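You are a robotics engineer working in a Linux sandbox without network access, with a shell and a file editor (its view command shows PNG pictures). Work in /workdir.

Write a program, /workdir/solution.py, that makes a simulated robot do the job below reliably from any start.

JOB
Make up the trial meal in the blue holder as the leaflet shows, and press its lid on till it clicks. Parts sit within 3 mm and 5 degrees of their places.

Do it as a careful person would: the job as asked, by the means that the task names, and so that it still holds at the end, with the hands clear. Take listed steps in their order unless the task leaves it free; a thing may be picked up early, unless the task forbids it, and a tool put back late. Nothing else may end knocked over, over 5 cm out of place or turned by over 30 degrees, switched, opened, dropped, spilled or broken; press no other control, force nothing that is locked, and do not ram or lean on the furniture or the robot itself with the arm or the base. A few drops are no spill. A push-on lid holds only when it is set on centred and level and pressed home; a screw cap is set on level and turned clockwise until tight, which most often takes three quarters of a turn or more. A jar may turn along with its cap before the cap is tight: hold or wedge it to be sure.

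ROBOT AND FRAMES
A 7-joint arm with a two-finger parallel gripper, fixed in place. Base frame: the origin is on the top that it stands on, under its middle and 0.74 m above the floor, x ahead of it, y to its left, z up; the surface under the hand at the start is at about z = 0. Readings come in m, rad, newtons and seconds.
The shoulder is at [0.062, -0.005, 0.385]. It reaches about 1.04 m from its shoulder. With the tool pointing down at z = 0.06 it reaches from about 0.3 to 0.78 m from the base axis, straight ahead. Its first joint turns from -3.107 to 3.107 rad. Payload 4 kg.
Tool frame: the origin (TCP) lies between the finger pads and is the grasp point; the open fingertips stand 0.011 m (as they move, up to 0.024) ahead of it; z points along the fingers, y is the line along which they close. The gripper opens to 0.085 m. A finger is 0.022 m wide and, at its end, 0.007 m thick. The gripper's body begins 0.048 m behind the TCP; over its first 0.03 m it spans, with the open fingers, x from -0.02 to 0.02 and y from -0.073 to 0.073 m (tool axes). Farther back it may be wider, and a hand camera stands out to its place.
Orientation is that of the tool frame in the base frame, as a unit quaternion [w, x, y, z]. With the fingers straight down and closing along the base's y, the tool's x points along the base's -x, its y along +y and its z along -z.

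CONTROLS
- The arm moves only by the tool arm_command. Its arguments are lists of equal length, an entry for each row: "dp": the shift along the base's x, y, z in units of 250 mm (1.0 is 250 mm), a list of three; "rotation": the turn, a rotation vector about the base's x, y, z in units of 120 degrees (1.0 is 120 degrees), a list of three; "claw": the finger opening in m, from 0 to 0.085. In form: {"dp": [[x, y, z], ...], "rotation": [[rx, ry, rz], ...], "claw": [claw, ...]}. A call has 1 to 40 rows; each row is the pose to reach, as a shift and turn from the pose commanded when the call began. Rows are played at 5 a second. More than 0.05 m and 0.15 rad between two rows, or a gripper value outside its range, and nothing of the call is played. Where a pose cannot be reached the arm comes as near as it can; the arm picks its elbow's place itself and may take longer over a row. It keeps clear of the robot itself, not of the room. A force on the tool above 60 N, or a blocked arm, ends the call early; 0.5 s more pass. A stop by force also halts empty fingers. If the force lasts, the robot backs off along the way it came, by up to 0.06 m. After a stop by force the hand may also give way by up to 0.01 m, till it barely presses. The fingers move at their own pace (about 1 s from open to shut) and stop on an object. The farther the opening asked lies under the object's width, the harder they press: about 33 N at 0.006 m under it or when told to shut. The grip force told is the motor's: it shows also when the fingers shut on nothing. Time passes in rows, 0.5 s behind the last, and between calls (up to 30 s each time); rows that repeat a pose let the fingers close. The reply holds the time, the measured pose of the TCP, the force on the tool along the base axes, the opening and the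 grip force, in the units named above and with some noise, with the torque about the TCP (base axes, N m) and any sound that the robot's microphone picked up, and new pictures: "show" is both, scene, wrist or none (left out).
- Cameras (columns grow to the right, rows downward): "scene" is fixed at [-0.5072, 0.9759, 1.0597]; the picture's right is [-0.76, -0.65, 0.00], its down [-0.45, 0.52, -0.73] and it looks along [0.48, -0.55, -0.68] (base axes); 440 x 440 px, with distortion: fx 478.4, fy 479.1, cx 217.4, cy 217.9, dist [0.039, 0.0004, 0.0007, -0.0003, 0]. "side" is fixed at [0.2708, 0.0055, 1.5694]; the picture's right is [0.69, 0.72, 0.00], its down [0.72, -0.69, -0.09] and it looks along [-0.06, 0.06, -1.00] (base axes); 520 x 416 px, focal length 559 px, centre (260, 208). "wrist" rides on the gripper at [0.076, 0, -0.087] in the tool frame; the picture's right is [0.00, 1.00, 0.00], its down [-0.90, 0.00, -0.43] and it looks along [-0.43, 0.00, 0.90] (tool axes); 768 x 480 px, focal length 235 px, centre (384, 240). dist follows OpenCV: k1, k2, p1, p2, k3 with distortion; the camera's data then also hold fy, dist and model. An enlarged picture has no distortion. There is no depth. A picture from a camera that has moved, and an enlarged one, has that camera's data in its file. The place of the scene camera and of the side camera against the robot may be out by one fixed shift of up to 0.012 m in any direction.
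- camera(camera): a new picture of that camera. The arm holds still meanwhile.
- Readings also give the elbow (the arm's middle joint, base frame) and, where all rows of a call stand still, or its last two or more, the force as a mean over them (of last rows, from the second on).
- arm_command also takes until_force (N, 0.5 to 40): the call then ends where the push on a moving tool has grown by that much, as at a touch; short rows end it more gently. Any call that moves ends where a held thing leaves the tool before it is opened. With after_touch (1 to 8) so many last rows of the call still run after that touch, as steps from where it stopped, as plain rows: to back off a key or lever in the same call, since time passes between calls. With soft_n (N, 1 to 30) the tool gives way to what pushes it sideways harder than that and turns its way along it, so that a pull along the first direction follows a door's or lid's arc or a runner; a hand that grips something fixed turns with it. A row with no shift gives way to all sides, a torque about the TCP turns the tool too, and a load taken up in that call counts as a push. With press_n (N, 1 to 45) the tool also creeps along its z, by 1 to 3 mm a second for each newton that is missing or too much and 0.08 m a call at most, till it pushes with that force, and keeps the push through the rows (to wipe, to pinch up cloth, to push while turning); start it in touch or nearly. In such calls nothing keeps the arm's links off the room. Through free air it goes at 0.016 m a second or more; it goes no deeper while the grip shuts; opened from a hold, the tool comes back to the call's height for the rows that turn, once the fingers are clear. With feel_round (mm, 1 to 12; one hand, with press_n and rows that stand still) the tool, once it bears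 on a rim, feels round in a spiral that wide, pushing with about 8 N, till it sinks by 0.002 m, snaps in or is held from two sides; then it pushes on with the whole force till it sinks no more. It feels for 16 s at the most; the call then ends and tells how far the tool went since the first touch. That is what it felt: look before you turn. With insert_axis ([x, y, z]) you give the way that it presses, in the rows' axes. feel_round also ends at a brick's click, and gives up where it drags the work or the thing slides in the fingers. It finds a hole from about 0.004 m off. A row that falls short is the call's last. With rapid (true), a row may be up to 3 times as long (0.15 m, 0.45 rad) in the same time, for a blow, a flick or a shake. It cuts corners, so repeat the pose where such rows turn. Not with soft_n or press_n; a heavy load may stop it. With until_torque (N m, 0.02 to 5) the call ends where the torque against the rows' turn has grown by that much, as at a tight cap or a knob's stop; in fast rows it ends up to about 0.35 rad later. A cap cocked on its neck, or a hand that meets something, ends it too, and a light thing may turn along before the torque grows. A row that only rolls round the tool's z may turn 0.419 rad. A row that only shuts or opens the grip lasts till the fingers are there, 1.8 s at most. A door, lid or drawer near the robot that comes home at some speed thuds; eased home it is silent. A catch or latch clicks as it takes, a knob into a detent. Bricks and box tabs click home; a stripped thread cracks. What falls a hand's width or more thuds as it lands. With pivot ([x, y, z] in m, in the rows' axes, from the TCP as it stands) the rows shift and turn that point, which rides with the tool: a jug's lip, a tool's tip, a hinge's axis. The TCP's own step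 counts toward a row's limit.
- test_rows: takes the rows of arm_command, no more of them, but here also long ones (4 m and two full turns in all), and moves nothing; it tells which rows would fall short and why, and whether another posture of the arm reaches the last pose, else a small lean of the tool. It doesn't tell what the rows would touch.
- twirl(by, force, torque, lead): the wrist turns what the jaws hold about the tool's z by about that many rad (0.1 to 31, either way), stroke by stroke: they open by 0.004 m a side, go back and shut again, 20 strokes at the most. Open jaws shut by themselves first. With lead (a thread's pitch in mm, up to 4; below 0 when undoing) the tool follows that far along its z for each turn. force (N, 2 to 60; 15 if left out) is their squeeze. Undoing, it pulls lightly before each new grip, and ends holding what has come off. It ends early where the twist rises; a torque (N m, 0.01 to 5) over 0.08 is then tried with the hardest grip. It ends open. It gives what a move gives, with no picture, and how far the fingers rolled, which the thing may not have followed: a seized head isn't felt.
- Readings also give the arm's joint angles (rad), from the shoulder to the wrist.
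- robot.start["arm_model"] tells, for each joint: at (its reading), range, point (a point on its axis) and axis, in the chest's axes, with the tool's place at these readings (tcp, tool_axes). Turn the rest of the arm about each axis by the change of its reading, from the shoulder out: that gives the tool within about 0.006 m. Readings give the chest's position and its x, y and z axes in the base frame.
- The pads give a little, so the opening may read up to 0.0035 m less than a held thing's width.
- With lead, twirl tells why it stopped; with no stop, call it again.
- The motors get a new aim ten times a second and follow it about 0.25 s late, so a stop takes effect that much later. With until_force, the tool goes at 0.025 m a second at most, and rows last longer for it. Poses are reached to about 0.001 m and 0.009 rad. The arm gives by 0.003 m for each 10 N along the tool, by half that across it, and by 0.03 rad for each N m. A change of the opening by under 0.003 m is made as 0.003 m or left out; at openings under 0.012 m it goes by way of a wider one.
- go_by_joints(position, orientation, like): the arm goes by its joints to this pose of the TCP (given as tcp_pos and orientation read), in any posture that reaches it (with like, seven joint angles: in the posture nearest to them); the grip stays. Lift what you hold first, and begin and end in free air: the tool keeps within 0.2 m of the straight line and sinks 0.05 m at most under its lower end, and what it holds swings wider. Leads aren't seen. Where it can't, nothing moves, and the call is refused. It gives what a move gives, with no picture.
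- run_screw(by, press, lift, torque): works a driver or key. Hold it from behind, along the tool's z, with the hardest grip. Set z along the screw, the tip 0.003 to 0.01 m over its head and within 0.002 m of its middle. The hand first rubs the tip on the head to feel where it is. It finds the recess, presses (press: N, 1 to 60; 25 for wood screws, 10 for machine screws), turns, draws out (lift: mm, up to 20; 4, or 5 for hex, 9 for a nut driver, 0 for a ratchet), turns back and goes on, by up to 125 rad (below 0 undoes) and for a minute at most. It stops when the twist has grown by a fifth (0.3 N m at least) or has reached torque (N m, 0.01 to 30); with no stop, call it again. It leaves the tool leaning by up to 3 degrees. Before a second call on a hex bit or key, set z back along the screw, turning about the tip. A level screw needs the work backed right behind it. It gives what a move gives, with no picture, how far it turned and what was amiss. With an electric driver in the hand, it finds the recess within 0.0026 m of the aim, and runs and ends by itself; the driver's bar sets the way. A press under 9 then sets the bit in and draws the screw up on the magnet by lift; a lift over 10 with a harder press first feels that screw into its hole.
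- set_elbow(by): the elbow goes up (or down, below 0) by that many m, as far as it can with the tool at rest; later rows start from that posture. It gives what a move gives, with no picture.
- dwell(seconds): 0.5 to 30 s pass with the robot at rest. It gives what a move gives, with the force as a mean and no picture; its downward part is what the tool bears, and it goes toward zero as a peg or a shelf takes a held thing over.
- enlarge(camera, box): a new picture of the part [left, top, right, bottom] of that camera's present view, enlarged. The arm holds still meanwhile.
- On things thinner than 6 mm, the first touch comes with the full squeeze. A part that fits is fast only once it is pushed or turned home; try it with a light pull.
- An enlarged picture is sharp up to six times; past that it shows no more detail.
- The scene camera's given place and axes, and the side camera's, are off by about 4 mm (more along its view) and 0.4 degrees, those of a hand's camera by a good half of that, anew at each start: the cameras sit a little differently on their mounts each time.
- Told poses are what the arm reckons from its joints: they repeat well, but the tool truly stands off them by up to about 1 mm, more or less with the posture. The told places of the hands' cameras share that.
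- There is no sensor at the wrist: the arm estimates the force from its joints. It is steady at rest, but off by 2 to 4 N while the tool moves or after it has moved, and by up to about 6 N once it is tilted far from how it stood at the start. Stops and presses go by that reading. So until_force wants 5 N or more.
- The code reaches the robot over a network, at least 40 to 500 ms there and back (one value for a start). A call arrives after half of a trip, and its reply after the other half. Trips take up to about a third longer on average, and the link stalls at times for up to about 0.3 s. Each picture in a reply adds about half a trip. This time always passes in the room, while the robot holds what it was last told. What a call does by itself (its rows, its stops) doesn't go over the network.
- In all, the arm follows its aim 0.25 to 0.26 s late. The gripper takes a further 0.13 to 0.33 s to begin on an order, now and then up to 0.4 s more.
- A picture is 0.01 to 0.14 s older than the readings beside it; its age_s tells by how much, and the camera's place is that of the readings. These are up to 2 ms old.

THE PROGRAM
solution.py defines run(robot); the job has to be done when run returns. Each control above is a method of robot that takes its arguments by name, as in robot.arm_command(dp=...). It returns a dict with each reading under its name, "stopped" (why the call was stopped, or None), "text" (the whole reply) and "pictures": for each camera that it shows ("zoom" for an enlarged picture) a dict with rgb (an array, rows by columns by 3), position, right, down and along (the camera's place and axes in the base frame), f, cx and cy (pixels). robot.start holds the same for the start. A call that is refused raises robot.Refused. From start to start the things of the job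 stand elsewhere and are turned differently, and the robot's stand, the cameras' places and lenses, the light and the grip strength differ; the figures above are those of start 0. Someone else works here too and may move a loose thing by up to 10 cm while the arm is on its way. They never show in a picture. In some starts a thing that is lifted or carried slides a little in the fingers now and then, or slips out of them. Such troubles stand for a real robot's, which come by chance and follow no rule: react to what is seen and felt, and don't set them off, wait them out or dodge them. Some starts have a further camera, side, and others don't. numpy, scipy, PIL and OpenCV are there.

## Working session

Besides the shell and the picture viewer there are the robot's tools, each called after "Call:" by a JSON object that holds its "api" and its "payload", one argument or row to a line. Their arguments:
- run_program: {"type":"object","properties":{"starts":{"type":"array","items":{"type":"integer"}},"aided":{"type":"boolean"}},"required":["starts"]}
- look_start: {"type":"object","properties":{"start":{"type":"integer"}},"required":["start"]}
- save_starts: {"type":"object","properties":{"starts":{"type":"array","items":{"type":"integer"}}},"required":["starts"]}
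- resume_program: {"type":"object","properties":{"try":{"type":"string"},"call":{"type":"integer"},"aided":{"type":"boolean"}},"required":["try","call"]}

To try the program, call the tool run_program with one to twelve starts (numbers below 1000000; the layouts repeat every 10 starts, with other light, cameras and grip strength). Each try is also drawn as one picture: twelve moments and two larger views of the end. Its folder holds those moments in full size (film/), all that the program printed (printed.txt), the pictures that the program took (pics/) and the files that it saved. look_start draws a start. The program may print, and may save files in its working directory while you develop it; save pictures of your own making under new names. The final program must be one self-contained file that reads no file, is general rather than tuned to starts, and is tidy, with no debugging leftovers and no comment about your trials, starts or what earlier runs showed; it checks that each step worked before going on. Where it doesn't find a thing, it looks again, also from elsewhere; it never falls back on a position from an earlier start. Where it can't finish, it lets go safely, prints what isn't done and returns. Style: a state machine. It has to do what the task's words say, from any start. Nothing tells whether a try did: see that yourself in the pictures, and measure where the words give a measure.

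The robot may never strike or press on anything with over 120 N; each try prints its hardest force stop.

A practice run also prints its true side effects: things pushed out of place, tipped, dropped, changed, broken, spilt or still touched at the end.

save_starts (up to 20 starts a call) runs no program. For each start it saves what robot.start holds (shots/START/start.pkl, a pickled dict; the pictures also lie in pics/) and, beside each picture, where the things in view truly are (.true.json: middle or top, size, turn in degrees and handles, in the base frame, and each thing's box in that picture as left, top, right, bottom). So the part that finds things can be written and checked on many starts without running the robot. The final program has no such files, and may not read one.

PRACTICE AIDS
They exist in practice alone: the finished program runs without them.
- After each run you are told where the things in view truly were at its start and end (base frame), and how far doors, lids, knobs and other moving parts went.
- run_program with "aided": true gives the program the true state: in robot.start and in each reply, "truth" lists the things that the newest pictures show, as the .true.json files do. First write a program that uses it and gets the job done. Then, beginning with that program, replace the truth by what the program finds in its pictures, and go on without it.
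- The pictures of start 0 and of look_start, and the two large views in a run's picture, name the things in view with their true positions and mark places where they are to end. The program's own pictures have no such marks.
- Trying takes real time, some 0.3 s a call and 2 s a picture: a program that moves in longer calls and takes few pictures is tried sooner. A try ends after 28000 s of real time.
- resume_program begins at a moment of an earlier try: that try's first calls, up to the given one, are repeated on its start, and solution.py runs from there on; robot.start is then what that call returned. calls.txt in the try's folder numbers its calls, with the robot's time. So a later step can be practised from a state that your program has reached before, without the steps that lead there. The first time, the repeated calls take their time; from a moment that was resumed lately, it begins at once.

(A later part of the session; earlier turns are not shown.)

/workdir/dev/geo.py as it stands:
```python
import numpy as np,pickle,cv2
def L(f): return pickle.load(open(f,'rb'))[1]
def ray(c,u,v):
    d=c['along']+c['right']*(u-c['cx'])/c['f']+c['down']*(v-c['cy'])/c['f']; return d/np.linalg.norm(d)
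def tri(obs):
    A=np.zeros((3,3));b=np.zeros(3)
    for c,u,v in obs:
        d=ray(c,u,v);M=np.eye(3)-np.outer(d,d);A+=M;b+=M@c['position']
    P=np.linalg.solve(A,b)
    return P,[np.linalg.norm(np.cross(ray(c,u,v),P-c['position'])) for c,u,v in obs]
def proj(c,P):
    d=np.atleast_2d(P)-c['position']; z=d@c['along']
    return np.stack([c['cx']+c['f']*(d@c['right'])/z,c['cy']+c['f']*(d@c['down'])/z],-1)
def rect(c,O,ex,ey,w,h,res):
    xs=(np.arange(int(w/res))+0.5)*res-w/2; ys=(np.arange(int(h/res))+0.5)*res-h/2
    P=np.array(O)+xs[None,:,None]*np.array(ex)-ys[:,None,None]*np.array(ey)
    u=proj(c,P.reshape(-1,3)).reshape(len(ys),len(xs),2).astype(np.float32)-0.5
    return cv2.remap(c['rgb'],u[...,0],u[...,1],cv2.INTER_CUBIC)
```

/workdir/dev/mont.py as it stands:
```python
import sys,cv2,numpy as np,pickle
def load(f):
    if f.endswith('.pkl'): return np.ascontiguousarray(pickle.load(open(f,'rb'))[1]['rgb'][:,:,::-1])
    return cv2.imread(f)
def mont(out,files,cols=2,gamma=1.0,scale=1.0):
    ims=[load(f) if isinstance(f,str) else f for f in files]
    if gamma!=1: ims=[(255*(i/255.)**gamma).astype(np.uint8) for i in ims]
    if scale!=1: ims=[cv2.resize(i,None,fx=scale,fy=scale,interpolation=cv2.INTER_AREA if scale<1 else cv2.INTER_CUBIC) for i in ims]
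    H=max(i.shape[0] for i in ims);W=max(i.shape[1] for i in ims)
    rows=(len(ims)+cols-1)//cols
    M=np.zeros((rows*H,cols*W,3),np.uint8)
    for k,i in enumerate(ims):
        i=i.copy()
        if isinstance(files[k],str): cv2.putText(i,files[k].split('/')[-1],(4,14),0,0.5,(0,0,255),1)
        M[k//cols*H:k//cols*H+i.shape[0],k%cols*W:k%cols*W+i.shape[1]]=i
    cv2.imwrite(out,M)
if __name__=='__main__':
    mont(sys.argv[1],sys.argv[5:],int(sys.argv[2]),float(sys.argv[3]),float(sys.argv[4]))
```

```bash
cd /workdir; cat src/5_motion.py
```

```text
# ------------------------------------------------------------------------------------- motion

SHOULDER = np.array([0.06, 0.0, 0.385])
UPPER_ARM, FOREARM, HAND_LENGTH = 0.4208, 0.3143, 0.3095
OPEN = 0.085
STAND = corners((0.11, 0.17, 0.07), (0.11, 0.17, 0.10)) + [0.01, 0.04, 0]
ROBOT = [Solid((0.01, 0.04, 0.085), (0.11, 0.17, 0.021), radius=0.006),     # plate of the stand
         Solid((0.01, 0.0, 0.0), (0, 0, 0.07), radius=0.115),               # its pedestal
         Solid((0.06, 0.0, 0.2), (0, 0, 0.25), radius=0.07),                # the arm's foot
         Solid((-0.045, 0.175, 0.5), (0, 0, 0.4), radius=0.045)]            # the mast


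class Trouble(Exception):
    """A step did not go as it should."""


def tip(width):
    """How far the fingertips stand ahead of the TCP at this opening."""
    return np.sqrt(0.05715 ** 2 - (width / 2 - 0.006) ** 2) - 0.03315


def hand_balls(width):
    """Balls (x, y, z, radius) in tool axes that stand for the hand at this opening."""
    pad, end = width / 2, tip(width)
    finger = [(x, pad + y, end - z, 0.0) for x in np.linspace(-0.011, 0.011, 7)
              for y, z in ((0, 0), (0.0065, 0), (0.0132, 0.010), (0.0132, 0.020))]
    side = finger + [(0, pad + 0.008, end - 0.028, 0.012), (0, pad + 0.020, end - 0.046, 0.016),
                     (0, pad / 2 + 0.036, -0.052, 0.020), (0, 0.050, -0.076, 0.022),
                     (0, 0.018, -0.068, 0.022), (0.045, 0.022, -0.157, 0.038)]
    middle = [(0, 0, -0.112, 0.042), (-0.030, 0, -0.102, 0.030), (0.082, 0, -0.092, 0.021),
              (0.066, 0, -0.120, 0.028), (0, 0, -0.17, 0.05), (0, 0, -0.23, 0.05),
              (0, 0, -0.30, 0.058)]
    return np.array(side + [(x, -y, z, r) for x, y, z, r in side] + middle)


def hand_axes(poses):
    """The tool's axes, as columns, at these poses."""
    heading, lean = np.asarray(poses)[..., 3], np.asarray(poses)[..., 4]
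    ch, sh, cl, sl = np.cos(heading), np.sin(heading), np.cos(lean), np.sin(lean)
    rows = ((ch * cl, sh, -ch * sl), (sh * cl, -ch, -sh * sl), (-sl, 0 * sl, -cl))
    return np.stack([np.stack(row, -1) for row in rows], -2)


def polar(poses):
    """Poses as bearing and distance from the arm's axis, height, roll against the bearing, lean."""
    x, y, z, heading, lean = np.moveaxis(np.asarray(poses), -1, 0)
    bearing = np.arctan2(y, x - SHOULDER[0])
    return np.stack([bearing, np.hypot(y, x - SHOULDER[0]), z, wrap(heading - bearing), lean], -1)


def unpolar(states):
    bearing, distance, z, roll, lean = np.moveaxis(np.asarray(states), -1, 0)
    return np.stack([SHOULDER[0] + distance * np.cos(bearing), distance * np.sin(bearing), z,
                     bearing + roll, lean], -1)


def poses_with(tool_point, targets, headings, leans):
    """All poses, for the given headings and leans, that bring a tool point to a target."""
    targets = np.reshape(targets, (-1, 3))
    which, heading, lean = (a.ravel() for a in np.meshgrid(range(len(targets)), headings, leans))
    poses = np.c_[targets[which], heading, lean]
    poses[:, :3] -= hand_axes(poses) @ tool_point
    return poses


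def posture(poses):
    """Joint angles for these poses with the elbow upright (rough, where the hand leans aside)."""
    fingers = hand_axes(poses)[..., 2]
    x, y, z = np.moveaxis(poses[..., :3] - HAND_LENGTH * fingers - SHOULDER, -1, 0)
    bearing, span = np.arctan2(y, x), np.sqrt(x * x + y * y + z * z)
    elbow = np.arccos(((span ** 2 - UPPER_ARM ** 2 - FOREARM ** 2)
                       / (2 * UPPER_ARM * FOREARM)).clip(-1, 1))
    shoulder = np.arccos(z / span) - np.arctan2(FOREARM * np.sin(elbow),
                                                UPPER_ARM + FOREARM * np.cos(elbow))
    outward = fingers[..., 0] * np.cos(bearing) + fingers[..., 1] * np.sin(bearing)
    wrist = np.pi / 2 + np.arctan2(-fingers[..., 2], outward) - shoulder - elbow
    zero = 0 * bearing
    return np.stack([bearing, shoulder, zero, elbow, zero, wrist, wrap(poses[..., 3] - bearing)], -1)


def reachable(poses, spare=0.0):
    """Whether the arm gets to these poses, with so many radians to spare at its joints."""
    _, _, _, elbow, _, wrist, roll = np.moveaxis(posture(poses), -1, 0)
    return ((elbow > 0.22 + 2 * spare) & (elbow < 2.51 - spare) & (np.abs(wrist) < 2.0 - spare)
            & (np.maximum(np.abs(roll), np.abs(polar(poses)[..., 3])) < 2.8 - spare))


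def clearance(poses, balls, solids):
    """Least distance of the balls, riding with the tool, from the table and the solids."""
    points = poses[..., None, :3] + balls[:, :3] @ np.swapaxes(hand_axes(poses), -1, -2)
    gaps = points[..., 2] - balls[:, 3]
    lowest = gaps.reshape(-1, len(balls)).min(0)
    for solid in solids:
        top = solid.centre[2] + np.abs(solid.axes[2]) @ solid.half + solid.radius * (solid.axes[2, 2] < 1)
        low = lowest < top + 0.02
        gaps[..., low] = np.minimum(gaps[..., low],
                                    solid.distance(points[..., low, :]) - balls[low, 3])
    return gaps.min(-1)


def rows_through(stations, step=0.036):
    """Poses a row apart along polar stations, with a gentle start and stop."""
    stations = np.array(stations)
    legs = np.diff(stations, axis=0)
    sweep = legs[:, 0] * np.maximum(stations[1:, 1], stations[:-1, 1])
    shifts = np.linalg.norm([sweep, legs[:, 1], legs[:, 2]], axis=0) / step
    turns = np.maximum(np.hypot(legs[:, 0] + legs[:, 3], legs[:, 4]), np.abs(legs[:, 0])) / 0.125
    marks = np.r_[0, np.cumsum(np.maximum(shifts, turns) + 1e-6)]
    count = np.arange(1, np.ceil(marks[-1]) + 3)
    pace = np.minimum(np.minimum(count, count[::-1]) / 3 + 0.1, 1).cumsum()
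    return unpolar(np.array([np.interp(pace / pace[-1] * marks[-1], marks, column)
                             for column in stations.T]).T)


def route(start, goal, balls, solids):
    """Rows of the shortest way found from start to goal that keeps the balls off the solids."""
    a, b = polar(start), polar(goal)
    needed = min(0.004, clearance(np.array([start, goal]), balls, solids).min() - 0.001)
    ways = [[a, b]]
    for distance, rise in itertools.product((None, 0.3, 0.38, 0.48), (0, 0.05, 0.12, 0.22, 0.32)):
        def via(state, roll=None):
            return np.array([state[0], distance or state[1], max(state[2], min(a[2], b[2]) + rise),
                             state[3] if roll is None else roll, state[4]])

        ways += [[a, via(a), b], [a, via(b), b], [a, via((a + b) / 2), b], [a, via(a), via(b), b],
                 [a, via(a, b[3]), b], [a, via(b, a[3]), b], [a, via(a), via(b, a[3]), via(b), b],
                 [a, via(a), via(a, b[3]), via(b), b]]
    for way in sorted(ways, key=lambda way: len(rows_through(way, 0.02))
                      + 60 * max(state[2] for state in way) + len(way)):
        rows = rows_through(way, 0.015)
        if (reachable(rows) | ~reachable(start)).all() \
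                and clearance(rows, balls, solids).min() >= needed:
            return rows_through(way)
    raise Trouble("no free way for the hand")


class Arm:
    """Plays poses as rows, and keeps track of the pose that is commanded."""

    def __init__(self, robot):
        self.robot, self.claw, self.reading = robot, OPEN, robot.start
        self.take_measured()

    def take_measured(self):
        self.at, self.axes = self.tcp, rotation_of(self.reading)

    @property
    def tcp(self):
        return np.array(self.reading["tcp_pos"])

    @property
    def pose(self):
        heading = np.arctan2(self.axes[0, 1], -self.axes[1, 1])
        return np.r_[self.at, heading, np.arcsin(-self.axes[2, 0])]

    def play(self, poses, **options):
        """Play the poses; returns why the robot stopped early, or None."""
        poses = np.array(poses)
        while len(poses):
            axes = hand_axes(poses[:40])
            turns = Rotation.from_matrix(axes @ self.axes.T).as_rotvec()
            count = np.r_[np.linalg.norm(turns, axis=1) > 2.8, True].argmax()
            self.reading = self.robot.arm_command(
                dp=((poses[:count, :3] - self.at) / 0.25).tolist(),
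                rotation=(turns[:count] / np.radians(120)).tolist(),
                claw=[float(self.claw)] * count, **options)
            self.at, self.axes, poses = poses[count - 1, :3], axes[count - 1], poses[count:]
            if self.reading["stopped"] or "out of reach" in self.reading["text"]:
                self.take_measured()
                return self.reading["stopped"] or "out of reach"
        return None

    def follow(self, rows, exact=False):
        """Play rows through free air, and make sure that the hand has got to the last."""
        goal = rows[-1]
        for _ in range(3):
            stopped = self.play(list(rows) + [goal])
            if stopped:
                raise Trouble(stopped)
            turned = Rotation.from_matrix(rotation_of(self.reading) @ self.axes.T).magnitude()
            miss = max(np.linalg.norm(self.tcp - self.at), turned / 15)
            if miss < (0.0006 if exact else 0.002):
                return
            self.play([goal])
            self.take_measured()
            rows = self.line(goal)
        if miss > 0.003:
            raise Trouble("the hand does not get to its pose")

    def line(self, goal, step=0.02):
        return rows_through([polar(self.pose), polar(goal)], step)

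    def rise(self, by):
        self.follow(self.line(raised(self.pose, by)))

    def touch(self, goal, force=6.0, step=0.005):
        """Go to the goal slowly; returns whether the hand met something on the way."""
        start = self.pose
        count = int(np.linalg.norm(goal[:3] - start[:3]) / step) + 1
        change = np.r_[goal[:3] - start[:3], wrap(goal[3:] - start[3:])]
        stopped = self.play([start + change * k / count for k in range(1, count + 1)],
                            until_force=force)
        if stopped and "left the tool" in stopped:
            raise Trouble(stopped)
        return bool(stopped)

    def grip(self, width):
        """Drive the fingers to this opening; returns the opening and the force they then have."""
        self.claw = width
        for _ in range(3):
            if not self.play([self.pose] * 3):
                break
        return self.reading["gripper_width"], self.reading["grip_force"]

    def straighten(self):
        """Bring the elbow back upright, with the hand where it is."""
        pose = self.pose
        quaternion = np.roll(Rotation.from_matrix(hand_axes(pose)).as_quat(), 1)
        try:
            self.reading = self.robot.go_by_joints(position=pose[:3].tolist(),
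                                                   orientation=quaternion.tolist(),
                                                   like=posture(pose).tolist())
        except self.robot.Refused:
            return
        self.take_measured()
```

```bash
cd /workdir; cat src/6_job.py
```

```text
# ------------------------------------------------------------------------------------ the job

HEADINGS = np.radians(np.arange(0, 360, 15))
LEANS = np.radians([0, 4, 8, 12, 16, 20, 25, -6, -12, -18, -24])
CARRY_HEIGHT = 0.058    # of the underside of what is carried
HOVER_HEIGHT = 0.07     # of the empty fingertips between things
SLOT_TOLERANCE = 0.0024
BASE = np.zeros(4)


@dataclass
class Load:
    """What the hand holds: its points, and its place against the hand's position and heading."""
    body: np.ndarray
    place: np.ndarray
    lean: float

    @classmethod
    def taken(cls, body, place, pose):
        return cls(body, np.r_[local(place[:3], pose), wrap(place[3] - pose[3])], pose[4])

    def place_at(self, pose):
        return np.r_[put(self.place[:3], pose), pose[3] + self.place[3]]

    @property
    def foot(self):
        """The origin of its own axes, in tool axes."""
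        return self.place[:3] @ hand_axes([0, 0, 0, 0, self.lean])

    def balls(self):
        points = put(self.body, self.place) @ hand_axes([0, 0, 0, 0, self.lean])
        points = points[::len(points) // 48 + 1]
        return np.c_[points, np.zeros(len(points))]


def outline_points(body):
    """The corners of a slab with further points along its level edges."""
    layers = body.reshape(-1, 4, 3)
    return np.concatenate([layers + k * (np.roll(layers, 1, 1) - layers)
                           for k in (0, 0.25, 0.5, 0.75)]).reshape(-1, 3)


def around(centre, half, height=0.012):
    return corners((half, half, -height), (half, half, height)) + centre


class Job:
    """A state machine: each state is a method that returns the next one."""

    def __init__(self, robot):
        self.robot, self.arm, self.camera = robot, Arm(robot), Camera(robot.start)
        self.holder = self.leaflet = self.tray = self.lid = self.plan = None
        self.mats, self.loose, self.inside = [], [], []
        self.seated = self.closed = False
        self.piece = self.slot = self.load = None

    # ---- the room as it is known

    def solids(self, but=None):
        solids = ROBOT + self.mats + [p.solid() for p in self.loose + self.inside if p is not but]
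        for place, solids_of in ((self.holder, holder_solids), (self.leaflet, leaflet_solids),
                                 (self.tray, tray_solids), (self.lid, lid_solids)):
            if place is not None and place is not but:
                solids = solids + solids_of(place)
        return solids

    def solids_near(self, point, but=None):
        return [solid for solid in self.solids(but)
                if solid.distance(point + np.outer([0, 0.15], UP)).min() < 0.15]

    def slots(self, food):
        frame = np.r_[(self.tray[:3] + self.holder[:3] + UP * HOLDER_FLOOR) / 2, self.tray[3]]
        return [put((u, v, TRAY_FLOOR), frame) for u, v in food.slots]

    def is_placed(self, piece):
        return apart(self.slots(piece.food), piece.foot).min() < SLOT_TOLERANCE

    def free_spots(self, near, radius):
        """Bare places on the table for a thing of this radius, the nearest first."""
        plain = plain_table(self.plan).astype(np.uint8)
        room = cv2.distanceTransform(plain, cv2.DIST_L2, 5) * self.plan.cell
        spots = self.plan.points[::8, ::8][room[::8, ::8] > radius + 0.015] * [1, 1, 0]
        for solid in self.solids(self.piece):
            spots = spots[solid.distance(spots + UP * 0.008) > radius + 0.025]
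        spots = spots[np.abs(apart(spots, SHOULDER) - 0.43) < 0.15]
        return spots[np.argsort(apart(spots, near))]

    # ---- moving and looking

    def balls(self):
        balls = hand_balls(self.arm.reading["gripper_width"])
        return balls if self.load is None else np.r_[balls, self.load.balls()]

    def move(self, goal, exact=False):
        self.arm.follow(route(self.arm.pose, goal, self.balls(), self.solids()), exact)

    def picture(self, points):
        """An enlarged picture of the hand camera that holds these points."""
        pixels = camera_pixels(self.arm.pose, points)
        low, high = pixels.min(0).clip(0, CAMERA_SIZE - 24), pixels.max(0).clip(24, CAMERA_SIZE)
        return self.enlarged([*low, *high])

    def enlarged(self, box):
        reply = self.robot.enlarge(camera="wrist", box=[int(edge) for edge in box])
        return View(reply["pictures"]["zoom"], self.camera)

    def look(self, points, eye, headings=None):
        """Bring the camera as near to eye as it gets with the points in sight; take a picture."""
        now = self.arm.pose
        shifts = np.r_[[0 * UP], rings((0.03, 0), (0.07, 0), (0.13, 0), count=8)]
        eyes = eye + shifts + np.multiply.outer([0, 0.04, 0.09, 0.16], UP)[:, None]
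        poses = poses_with(CAMERA_AT, eyes, HEADINGS[::2] if headings is None else headings, LEANS)
        poses = poses[reachable(poses, 0.08)]
        pixels = camera_pixels(poses, points)
        poses = poses[((pixels > 6) & (pixels < (CAMERA_SIZE[0] - 6, FINGER_ROW))).all((1, 2))]
        eyes = poses[:, :3] + hand_axes(poses) @ CAMERA_AT
        rolls = polar(poses)[:, 3]
        cost = (np.linalg.norm((eyes - eye) * [1, 1, 0.5], axis=1) * 30 + np.abs(poses[:, 4])
                + 0.4 * np.abs(rolls) + 0.3 * np.abs(rolls - polar(now)[3]))
        solids, screens = self.solids(), ROBOT + leaflet_solids(self.leaflet)[:1]
        for k in np.argsort(cost)[:400]:
            sight = np.linspace(points.mean(0), eyes[k], 12)[2:]
            if min(screen.distance(sight).min() for screen in screens) > 0.012 \
                    and clearance(poses[k], self.balls(), solids) > 0.012:
                self.move(poses[k])
                return self.picture(points)
        raise Trouble("no place to look from")

    def blinds(self):
        foot = rings((0.07, 0.1), (0.07, 0.3), count=8) + SHOULDER * [1, 1, 0]
        return [STAND, foot, leaflet_face(self.leaflet, 0.006)]

    def sweep(self):
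        """Pictures of the whole table from high above it."""
        arm, views = self.arm, []
        if self.leaflet is None:
            arm.rise(0.42 - arm.at[2])
        for bearing, lean in ((60, -15), (25, -15), (-10, -15), (-45, -15), (-80, -15),
                              (-120, -8), (-85, 3), (-35, 3), (15, 3), (50, 3), (80, -3)):
            bearing, lean = np.radians([bearing, lean])
            eye = put((0.45, 0, 0.62), [SHOULDER[0], 0, 0, bearing])
            self.move(poses_with(CAMERA_AT, eye, [bearing], [lean])[0])
            views.append(self.enlarged([172, 0, 596, FINGER_ROW]))
        return views

    # ---- states: getting to know the table

    def survey(self):
        """Find everything on the table."""
        self.arm.grip(OPEN)
        views = self.sweep()
        if self.holder is None:
            self.camera.white = white_of(views)
            plan = Plan(views, np.array([0.25, 0, 0.018, 0]), (0.55, 0.7), 0.003)
            holder = find_slab(plan, plan.map("blue") > 0.06, HOLDER)
            if holder is None:
                raise Trouble("the holder is not in sight")
            holder[3] += np.pi * (local(SHOULDER, holder)[1] > 0)
            self.leaflet = find_leaflet(views, holder)
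            if self.leaflet is None:
                raise Trouble("the leaflet is not in sight")
            self.calibrate(holder)

        def plan_at(height):
            return Plan(views, raised_place(self.holder, height), WORK_AREA, 0.0025, self.blinds())

        self.plan = plan_at(0.005)
        self.mats = find_mats(self.plan)
        plan = plan_at(0.024)
        self.loose = [self.named(piece, views) for piece in find_pieces(plan)]
        if not self.seated:
            self.tray = find_slab(plan, plan.map("dark") > 0.72, TRAY)
        self.lid, _ = find_lid(self.plan, plain_table(self.plan))
        return self.inspect if self.seated else self.decide

    def named(self, piece, views):
        if piece.food is MEATBALL and local(piece.foot, self.holder)[0] > 0:
            piece.food = GRAVY
        return piece

    def calibrate(self, holder):
        """Find the holder exactly, and with it how the camera sits on the hand."""
        bearing, distance = polar(np.r_[holder, 0])[:2]
        views = []
        for roll in (1.5, -1.5, 0.0):
            self.move(unpolar([bearing, max(distance, 0.24), 0.2, roll, 0]))
            views.append(self.picture(put(HOLDER * [1.15, 1.2, 1], holder)))

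        self.arm.grip(0.0)
        fingers = self.enlarged([320, 220, 448, 300])
        self.arm.grip(OPEN)

        def shape(values):
            self.camera.error = values[3:] * [1, 1, 1, 2, 2, 2]
            return put(HOLDER, [values[0], values[1], 0, values[2] * 10])

        values, fit = fit_body(views, shape, np.r_[holder[:2], holder[3] / 10, np.zeros(6)], "blue",
                               (0.018, 0.008, 0.003, 0.002), prior=lambda v: v[3:] / 0.0025)
        if fit < 0.5:
            self.camera.error = np.zeros(6)
            raise Trouble("the holder does not show clearly")
        self.holder = np.array([values[0], values[1], 0, values[2] * 10])
        self.spot([v for v in views], self.holder[:3], 0.1)

    def decide(self):
        """Choose the next step, in the leaflet's order."""
        if abs(self.arm.reading["joint angles"][2]) > 0.9:
            self.move(unpolar([polar(np.r_[self.holder, 0])[0], 0.3, 0.3, 0, 0]))
            self.arm.straighten()
        self.piece = self.slot = None
        if not self.seated:
            for piece in self.loose:
                if (np.abs(local(piece.foot, self.holder)[:2]) < HOLDER[:, :2].max(0)).all():
                    self.piece = piece
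                    return self.fetch_food
            return self.fetch_tray
        for food in RECIPE:
            for slot in self.slots(food):
                if not any(p.food is food and apart(p.foot, slot) < 0.012 for p in self.inside):
                    stock = [piece for piece in self.loose if piece.food is food]
                    if not stock:
                        raise Trouble(f"no {food.name} is in sight")
                    self.piece = max(stock, key=lambda p: min(p.score, 0.06) - apart(p.foot, slot) / 100)
                    self.slot = slot
                    return self.fetch_food
        return self.fetch_lid

    def spot(self, views, centre, half):
        """Bring the list of loose food up to date round a place; returns what shows there."""
        plan = Plan(views, np.r_[centre[:2], 0.024, 0], (half + 0.035,) * 2, 0.0015)
        seen = [self.named(p, views) for p in find_pieces(plan) if apart(p.foot, centre) < half]
        self.loose = [p for p in self.loose if apart(p.foot, centre) > half - 0.01
                      and all(apart(p.foot, q.foot) > 0.02 for q in seen)] + seen
        return seen

    # ---- states: the tray

    def measure_flat(self, body, place, signal, shifts, reaches, rough):
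        points = put(body * [1.2, 1.3, 1], place)
        views = [self.look(points, put((u, v, 0.27), place)) for u, v in shifts]
        return views, fit_flat(views, body, place, signal, reaches, rough)

    def plan_flat(self, body, place, grip, yaws, goals, width):
        """Grasp pose, at one of the yaws to the thing, from which it also gets to a goal."""
        grasps = poses_with((0, 0, tip(width)), put(grip, place), place[3] + np.array(yaws), LEANS)
        best = (np.inf, None)
        solids, balls = self.solids(place), hand_balls(width + 0.02)
        for grasp, goal in itertools.product(grasps, goals):
            load = Load.taken(body, place, grasp)
            release = poses_with(load.foot, goal[:3], [goal[3] - load.place[3]], [load.lean])[0]
            poses = np.array([grasp, release, raised(grasp, 0.06), raised(release, 0.04)])
            cost = np.abs(polar(poses[:2])[:, 3]).sum() + 3 * abs(grasp[4] - 0.05) \
                + 3 * (~reachable(poses, 0.12)).sum()
            if cost < best[0] and reachable(poses).all() and clearance(poses, balls, solids).min() > 0:
                best = (cost, grasp)
        if best[1] is None:
            raise Trouble("no way to take it")
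        return best[1]

    def take_flat(self, body, place, grasp, width):
        arm = self.arm
        arm.claw = width + 0.024
        self.move(raised(grasp, HOVER_HEIGHT - 0.012), exact=True)
        if arm.touch(grasp, 7):
            raise Trouble("the fingers met something on their way down")
        opening, force = arm.grip(0.0)
        if abs(opening - width) > 0.003:
            raise Trouble("the fingers did not shut on it")
        self.load = Load.taken(outline_points(body), place, arm.pose)

    def fetch_tray(self):
        if self.tray is None:
            raise Trouble("the tray is not in sight")
        views, (tray, fit) = self.measure_flat(TRAY, self.tray, "dark", [(0, 0)], (0.015, 0.006, 0.002), 0.0005)
        if fit < 0.7:
            raise Trouble("the tray is not where it was")
        self.tray, _ = tray_way_round(views, tray)
        goal = raised_place(self.holder, HOLDER_FLOOR)
        grasp = self.plan_flat(TRAY, self.tray, (0.003, 0.003, 0.009), (np.pi / 2, -np.pi / 2), [goal], 0.004)
        self.take_flat(TRAY, self.tray, grasp, 0.004)
        self.tray = None
        return self.seat_tray

    def seat_tray(self):
        arm, load = self.arm, self.load
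        goal = raised_place(self.holder, HOLDER_FLOOR)
        self.picture(put(TRAY, load.place_at(arm.pose)))
        arm.rise(0.05)
        release = poses_with(load.foot, goal[:3], [goal[3] - load.place[3]], [load.lean])[0]
        self.move(raised(release, 0.035), exact=True)
        self.picture(put(TRAY, load.place_at(arm.pose)))
        arm.touch(raised(release, -0.004), 6)
        self.let_go(0.02, 0.07)
        self.tray, self.seated = goal, True
        return self.inspect

    def let_go(self, width, height):
        self.arm.grip(width)
        self.load = None
        self.arm.rise(max(0.012, height + tip(width) - self.arm.at[2]))

    def inspect(self):
        """Look at the tray in the holder and at what lies in it."""
        views, (tray, fit) = self.measure_flat(TRAY, self.tray, "dark", [(0, 0)], (0.005, 0.002), 0.0005)
        if fit < 0.5:
            raise Trouble("the tray is not seated")
        self.tray = tray
        floor = tray[2] + TRAY_FLOOR
        plan = Plan(views, raised_place(tray, 0.022), (0.14, 0.1), 0.001)
        self.inside = []
        for piece in find_pieces(plan):
            u, v, _ = local(piece.foot, tray)
            if abs(u) < TRAY_INSIDE[0] and abs(v) < TRAY_INSIDE[1]:
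                food = GRAVY if piece.food is MEATBALL and v < -0.015 else piece.food
                self.inside.append(fit_piece(views, food, piece.foot, floor))
        self.inside = [p for p in self.inside if p.score > 0.25]
        self.loose = [p for p in self.loose if (np.abs(local(p.foot, tray)[:2]) > TRAY_INSIDE).any()]
        return self.decide

    # ---- states: the food

    def releases(self, load, spot, width, drops):
        """Poses that let the load go over a spot, with what speaks against each."""
        lowest = load.body[:, 2].min()
        poses = poses_with(load.foot, spot + np.outer(drops - lowest, UP), HEADINGS, [load.lean])
        poses = poses[reachable(poses) & reachable(raised(poses, 0.03))]
        if len(poses):
            poses = poses[clearance(poses, hand_balls(width), self.solids_near(spot, self.piece)) > 0]
        return poses, (100 * poses[:, 2] + 0.6 * np.abs(polar(poses)[:, 3])
                       + 2 * ~reachable(poses, 0.1))

    def plan_grasp(self, piece, spot):
        """The best way to take a piece so that it can be let go over the spot: pose and opening."""
        food, best = piece.food, (np.inf, None, None)
        solids, now = self.solids_near(piece.foot, piece), self.arm.pose
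        headings = HEADINGS
        if np.hypot(*piece.tilt) > 0.2:
            headings = np.arctan2(*piece.tilt[::-1]) + np.add.outer([-1.57, 1.57], [-0.2, 0, 0.2]).ravel()
        width = 2 * food.radius
        for lean in LEANS:
            tips = piece.foot + np.outer(food.height - food.bite + np.array([0, 0.0015, 0.003]), UP)
            grasps = poses_with((0, 0, tip(width)), tips, headings, [lean])
            grasps = grasps[reachable(grasps) & reachable(raised(grasps, 0.06))]
            if len(grasps) == 0 or 3 * abs(lean) > best[0]:
                continue
            load = Load.taken(food.body, np.r_[piece.foot, 0], grasps[0])
            against = self.releases(load, spot, width + 0.005, np.array([0.034]))[1]
            if len(against) == 0:
                continue
            for play in (0.016, 0.007):
                room = clearance(grasps, np.r_[hand_balls(width), hand_balls(width + play)], solids)
                cost = (3 * abs(lean) + (against.min() - 100 * (spot[2] + 0.034)) + (play < 0.01) * 2
                        + 200 * (0.005 - room).clip(0) + 500 * (grasps[:, 2] - grasps[:, 2].min())
                        + 0.5 * np.abs(polar(grasps)[:, 3]) + 2 * ~reachable(grasps, 0.1)
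                        + 0.3 * np.abs(wrap(polar(grasps)[:, 3] - polar(now)[3])))
                cost[room < 0] = np.inf
                if cost.min() < best[0]:
                    best = (cost.min(), grasps[cost.argmin()], width + play)
        if best[1] is None:
            raise Trouble(f"no room for the fingers at a {food.name}")
        return best[1:]

    def target(self):
        if self.slot is not None and np.hypot(*self.piece.tilt) < 0.2:
            return self.slot
        self.slot = None
        return self.free_spots(self.piece.foot, self.piece.food.radius)[0]

    def fetch_food(self):
        """Look at the chosen piece from two places, and take it."""
        arm, piece, food = self.arm, self.piece, self.piece.food
        grasp, arm.claw = self.plan_grasp(piece, self.target())
        first = self.look(around(piece.middle, 0.045), piece.foot + UP * 0.2, grasp[3:4])
        seen = [p for p in self.spot([first], piece.foot, 0.06) if p.food.colour == food.colour]
        if not seen:
            raise Trouble(f"a {food.name} is not where it was")
        piece = self.piece = min(seen, key=lambda p: apart(p.foot, piece.foot))
        piece.food = food
        piece.foot = fit_piece([first], food, piece.foot, 0.005).foot
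        for _ in range(3):
            grasp, arm.claw = self.plan_grasp(piece, self.target())
            hover = raised(grasp, HOVER_HEIGHT + tip(arm.claw) - grasp[2])
            self.move(hover)
            views = [first, self.picture(around(piece.middle, food.radius + 0.012))]
            found = fit_piece(views, food, piece.foot)
            if found.score < 0.4:
                raise Trouble(f"a {food.name} does not show clearly")
            level = min(GROUND_LEVELS, key=lambda z: abs(z - found.foot[2]))
            if np.hypot(*found.tilt) < 0.2:
                found = fit_piece(views, food, found.foot, level)
            piece.foot, piece.tilt = found.foot, found.tilt
            grasp, arm.claw = self.plan_grasp(piece, self.target())
            if np.abs(wrap(grasp[3:] - hover[3:])).max() < 0.3:
                break
        arm.follow(arm.line(raised(grasp, food.bite + 0.012)), True)
        if arm.touch(grasp, 6):
            raise Trouble("the fingers met something on their way down")
        opening, force = arm.grip(food.hold)
        if force < 1.0:
            raise Trouble(f"the fingers did not shut on a {food.name}")
        self.loose.remove(piece)
        self.load = Load.taken(body_of(food, 0 * UP, piece.tilt), np.r_[piece.foot, 0], arm.pose)
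        self.held = self.picture(around(piece.middle, food.radius + 0.008))
        return self.place_food

    def place_food(self):
        arm, load, food = self.arm, self.load, self.piece.food
        spot = self.target()
        if np.hypot(*self.piece.tilt) < 0.2:
            found = fit_piece([self.held], food, self.piece.foot, self.piece.foot[2])
            load.place[0] = local(found.foot, arm.pose)[0]
            load.place[1] = 0
        width = 2 * food.radius + 0.005
        poses, against = self.releases(load, spot, width, np.arange(0.0015, 0.04, 0.002))
        if len(poses) == 0:
            raise Trouble("no room to let go")
        release = poses[against.argmin()]
        arm.rise(CARRY_HEIGHT - self.piece.foot[2])
        self.move(raised(release, CARRY_HEIGHT - load.place_at(release)[2]), exact=True)
        self.picture(around(load.place_at(arm.pose)[:3] + UP * food.height / 2, food.radius + 0.008))
        arm.touch(release, 6)
        self.let_go(width, HOVER_HEIGHT)
        if self.slot is None:
            self.loose.append(Piece(food, spot, 1.0))
            return self.decide
        return self.inspect

    # ---- states: the lid

    def fetch_lid(self):
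        if self.lid is None:
            raise Trouble("the lid is not in sight")
        views, (lid, fit) = self.measure_flat(LID_RIM, self.lid, "line", [(0.06, 0), (-0.06, 0)], (0.012, 0.006), 0.0008)
        if fit < 0.5:
            raise Trouble("the lid is not where it was")
        self.lid = lid
        goals = [raised_place(self.tray, LID_SEAT) + [0, 0, 0, yaw] for yaw in (0, np.pi)]
        grasp = self.plan_flat(LID, lid, (0, 0, 0.0125), (0, np.pi), goals, 0.022)
        self.take_flat(LID, lid, grasp, 0.022)
        self.lid = None
        return self.press_lid

    def press_lid(self):
        arm, load = self.arm, self.load
        self.picture(put(LID, load.place_at(arm.pose)))
        arm.rise(0.06)
        goal = raised_place(self.tray, LID_SEAT)
        releases = poses_with(load.foot, goal[:3], goal[3] - load.place[3] + np.array([0, np.pi]), [load.lean])
        release = releases[(np.abs(polar(releases)[:, 3]) + 9 * ~reachable(releases)).argmin()]
        self.move(raised(release, 0.02), exact=True)
        self.picture(put(LID, load.place_at(arm.pose)))
        arm.touch(raised(release, -0.004), 6)
        arm.touch(raised(release, -0.012), 20, 0.002)
        self.closed = "snap" in arm.reading.get("heard", "")
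        self.let_go(0.045, 0.12)
        self.lid = goal
        self.measure_flat(LID_RIM, self.lid, "line", [(0, 0)], (0.006,), 0.0008)
        return None

    def recover(self):
        self.arm.rise(0.04)
        self.arm.grip(OPEN)
        self.load = None
        return self.survey


def raised_place(place, by):
    return place + [0, 0, by, 0]


def plain_table(plan):
    return (plan.map("tint") < 0.15) & (plan.map("dark") < 0.8)


def camera_pixels(poses, points):
    """Where the points show in the hand camera's whole picture at these poses."""
    ahead = ((points - poses[..., None, :3]) @ hand_axes(poses) - CAMERA_AT) @ CAMERA_AXES.T
    return CAMERA_SIZE / 2 + CAMERA_FOCAL * ahead[..., :2] / ahead[..., 2:].clip(1e-3)


def run(robot):
    job = Job(robot)
    state, troubles = job.survey, 0
    while state is not None and troubles < 4:
        try:
            state = state()
        except Trouble as trouble:
            print(f"{state.__name__}: {trouble}")
            state, troubles = job.recover, troubles + 1
```

```bash
cd /workdir; cat dev/build.sh; cat dev/hooks.py; cat dev/lib.py; ls dev runs; ls runs/* | head -50
```

```text
#!/bin/bash
# dev build (with hooks) or final build
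cd /workdir
if [ "$1" = final ]; then cat src/[0-9]*.py > solution.py; else
{ cat src/[0-9]*.py; echo; echo "STATES_FOR_LOG='survey decide fetch_tray seat_tray inspect fetch_food place_food fetch_lid press_lid recover nudge check_lid put_aside finish give_up find_holder calibrate search centre_tray'.split() if False else [n for n in 'survey fetch_tray seat_tray inspect fetch_food place_food fetch_lid press_lid recover nudge check_lid put_aside finish give_up find_holder search centre_tray'.split()]"; cat dev/hooks.py; } > solution.py; fi
python3 -m py_compile solution.py && wc -l solution.py


# ======================= development hooks (not part of the final program) =======================
import pickle as _pk, sys as _sys, traceback as _tb, json as _json, os as _os, time as _time
np.set_printoptions(precision=4, suppress=True, linewidth=200)
_LOG = open('log.txt', 'w', buffering=1)
_S = dict(n=0, state='', t=0.0, job=None, truth=None)
def log(*a): print(f"{_S['t']:6.1f}", *a, file=_LOG)
class _Spy:
    def __init__(s, r): s.r = r; s.start = r.start; s.Refused = r.Refused; s.calls = 0
    def __getattr__(s, name):
        f = getattr(s.r, name)
        def call(**kw):
            s.calls += 1
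            try: o = f(**kw)
            except s.Refused as e:
                log('REFUSED', name, e); raise
            _S['t'] = o.get('time_s', _S['t'])
            if 'truth' in o: _S['truth'] = o['truth']
            if name in ('arm_command', 'go_by_joints'):
                extra = {k: v for k, v in kw.items() if k not in ('dp', 'rotation', 'claw', 'like', 'position', 'orientation')}
                log(f'  #{s.calls}', name[:3], len(kw.get('dp', [])), extra or '', o['tcp_pos'], 'w', o['gripper_width'], o['grip_force'], 'F', o['wrist_force'], 'q', np.round(o['joint angles'], 2).tolist(), o['stopped'] or '', o.get('heard', ''), 'REACH' if 'out of reach' in o['text'] else '')
            for cam, p in o.get('pictures', {}).items():
                j = _S['job']; n = f"p{s.calls:04d}_{_S['state']}"
                cv2.imwrite(n + '.png', p['rgb'][..., ::-1], [cv2.IMWRITE_PNG_COMPRESSION, 1])
                _pk.dump(dict(pic={k: v for k, v in p.items() if k != 'rgb'}, truth=o.get('truth'), shift=j.camera.shift, error=j.camera.error.copy(), white=j.camera.white, pose=j.arm.pose, width=j.arm.reading['gripper_width'],
                              food=j.piece.food.name if j.piece else None, foot=j.piece.foot.copy() if j.piece else None, slot=j.slot, load=None if j.load is None else j.load.place.copy(), holder=j.holder, tray=j.tray, lid=j.lid, leaflet=j.leaflet, t=_S['t']), open(n + '.pkl', 'wb'))
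                log(f'  #{s.calls} PIC', n)
            return o
        return call
def _near(name, p):
    T = [t for t in (_S['truth'] or []) if name in t['name']]
    if not T: return 'no truth'
    t = min(T, key=lambda t: apart(t['centre'], p))
    return f"err {np.round((np.array(p[:2]) - t['centre'][:2]) * 1000, 1)} z {t['foot_top_z'][0]} tilt {t['tilt']} yaw {t['yaw']}"
def _wrap(name):
    f = getattr(Job, name)
    def state(self):
        _S['state'], _S['job'] = name, self; log('STATE', name, (self.piece.food.name, self.piece.foot) if self.piece else ''); c0 = _time.process_time()
        try: return f(self)
        except Trouble as e:
            log('TROUBLE', name, e); raise
        finally:
            if name == 'survey':
                log(' holder', self.holder, 'err', self.camera.error, 'leaflet', self.leaflet, 'tray', self.tray, 'lid', self.lid, 'mats', [(m.centre, np.round(m.half, 3)) for m in self.mats])
                for p in self.loose: log('   ', p.food.name, p.foot, round(float(p.score), 3), _near(p.food.name, p.foot))
            if name == 'inspect':
                log(' tray', self.tray, _near('tray', self.tray))
                log(' inside', [(p.food.name[:4], np.round((local(p.foot, self.tray)[:2] - min(p.food.slots, key=lambda s: apart(s, local(p.foot, self.tray)))) * 1000, 1).tolist(), round(float(p.score), 2)) for p in self.inside])
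            if name == 'fetch_food' and self.piece: log(' piece', self.piece.foot, np.round(self.piece.tilt, 2), _near(self.piece.food.name, self.piece.foot))
            log(' cpu', round(_time.process_time() - c0, 1))
    state.__name__ = name
    setattr(Job, name, state)
for _n in STATES_FOR_LOG:
    if hasattr(Job, _n): _wrap(_n)
_run = run
def _score(robot):
    j = _S['job']; p = robot.camera(camera='scene'); T = p.get('truth')
    if T is None: return
    T = {(t['name'], tuple(t['centre'])): t for t in T + (_S['truth'] or [])}.values()
    _pk.dump(list(T), open('end.pkl', 'wb'))
def run(robot):
    try: _run(_Spy(robot)); _score(robot)
    except Exception:
        log(_tb.format_exc()); print(_tb.format_exc()[-900:])
import sys,glob,pickle,json,time,re
sys.path.insert(0,'/workdir/dev')
src=''.join(open(f).read() for f in sorted(glob.glob('/workdir/src/[0-9]*.py')))
open('/workdir/dev/whole.py','w').write(src)
from whole import *
from mont import mont
from geo import L
np.set_printoptions(precision=3,suppress=True,linewidth=200)
def truth_of(s):
    T={}
    for f in glob.glob(f'/workdir/shots/{s%10}/pics/*.true.json'):
        for t in json.load(open(f))['things']: T[(t['name'],tuple(t['centre']))]=t
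    return list(T.values())
HOLD={0:(.24,.2,-90),2:(.24,.2,-90),3:(.24,.2,-90),4:(.24,.15,-90),8:(.24,.15,-90),1:(.3111,-.0283,-135),7:(.3111,-.0283,-135),5:(.3818,.0424,-135),6:(.3818,.0424,-135),9:(.3818,.0424,-135)}
def holder_of(s): h=HOLD[s%10]; return np.array([h[0],h[1],0,np.radians(h[2])])
class Cam:
    def __init__(s,shift=0,e=None): s.shift=shift; s.error=np.zeros(6) if e is None else e; s.white=np.ones(3,np.float32)
def gray(m,lo,hi): return cv2.cvtColor((np.nan_to_num((m-lo)/(hi-lo)).clip(0,1)*255).astype(np.uint8),cv2.COLOR_GRAY2BGR)
def draw(v,body,sig=None,reach=0.003,usable=None,gamma=0.8):
    im=np.ascontiguousarray((255*(np.nan_to_num(v.rgb)/255)**gamma)[...,::-1].astype(np.uint8))
    h=cv2.convexHull((v.pixels(body)*8-4).astype(np.int32)); cv2.polylines(im,[h],True,(0,255,255),1,cv2.LINE_AA,3)
    if sig:
        for p in Outline(v,body,sig,reach,usable).found: cv2.circle(im,tuple((p*8-4).astype(int)),12,(255,0,255),-1,cv2.LINE_AA,3)
    return im
import os
CAL2=pickle.load(open('/workdir/dev/cal2.pkl','rb')) if os.path.exists('/workdir/dev/cal2.pkl') else {}
def loadp(f,error=None):
    if error is None: error=CAL2.get(os.path.dirname(f))
    d=pickle.load(open(f,'rb')); p=dict(d['pic']); p['rgb']=cv2.imread(f[:-4]+'.png')[...,::-1]
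    c=Cam(d['shift'],d['error'] if error is None else error); c.white=d['white']; d['view']=View(p,c); d['file']=f; return d
def metas(pattern):
    for f in sorted(glob.glob(pattern)):
        d=pickle.load(open(f,'rb')); d['file']=f; yield d
def near(T,name,p):
    T=[t for t in T if name in t['name']]
    return min(T,key=lambda t:apart(t['centre'],p)) if T else None
FOODS={f.name:f for f in RECIPE}
dev:
build.sh
c1.py
cal.pkl
cal2.pkl
explib.py
geo.py
hooks.py
lib.py
m1.py
m2.py
mont.py
p0.py
recal.py
s1.py
t1.py
t10.py
t11.py
t12.py
t13.py
t14.py
t15.py
t16.py
t17.py
t18.py
t19.py
t2.py
t3.py
t4.py
t5.py
t6.py
t7.py
t8.py
t9.py
top.py
whole.py

runs:
002_start3
003_start0
004_start3
005_start4
006_start3
007_start3
008_start3
009_start2
010_start20
010_start21
010_start22
010_start23
010_start24
010_start25
010_start26
010_start27
010_start28
010_start29
011_start8
012_start8
013_start30
014_start30
014_start31
015_start32
015_start33
015_start34
015_start35
015_start36
015_start37
015_start38
015_start39
runs/002_start3:
pics

runs/003_start0:
calls.txt
film
film.png
holder.pkl
leaf.pkl
leafz0.pkl
leafz1.pkl
leafz2.pkl
leafz3.pkl
leafz4.pkl
lid.pkl
pics
printed.txt
solution.py
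tray.pkl

runs/004_start3:
ball.pkl
ball2.pkl
calls.txt
film
film.png
gravy.pkl
grip0.pkl
grip1.pkl
gripw.pkl
holder0.pkl
holder1.pkl
holder2.pkl
leaf.pkl
leafz0.pkl
leafz1.pkl
leafz2.pkl
leafz3.pkl
leafz4.pkl
lid0.pkl
lid1.pkl
lid2.pkl
lid3.pkl
pea.pkl
pics
printed.txt
rice.pkl
solution.py
tray0.pkl
tray1.pkl
```

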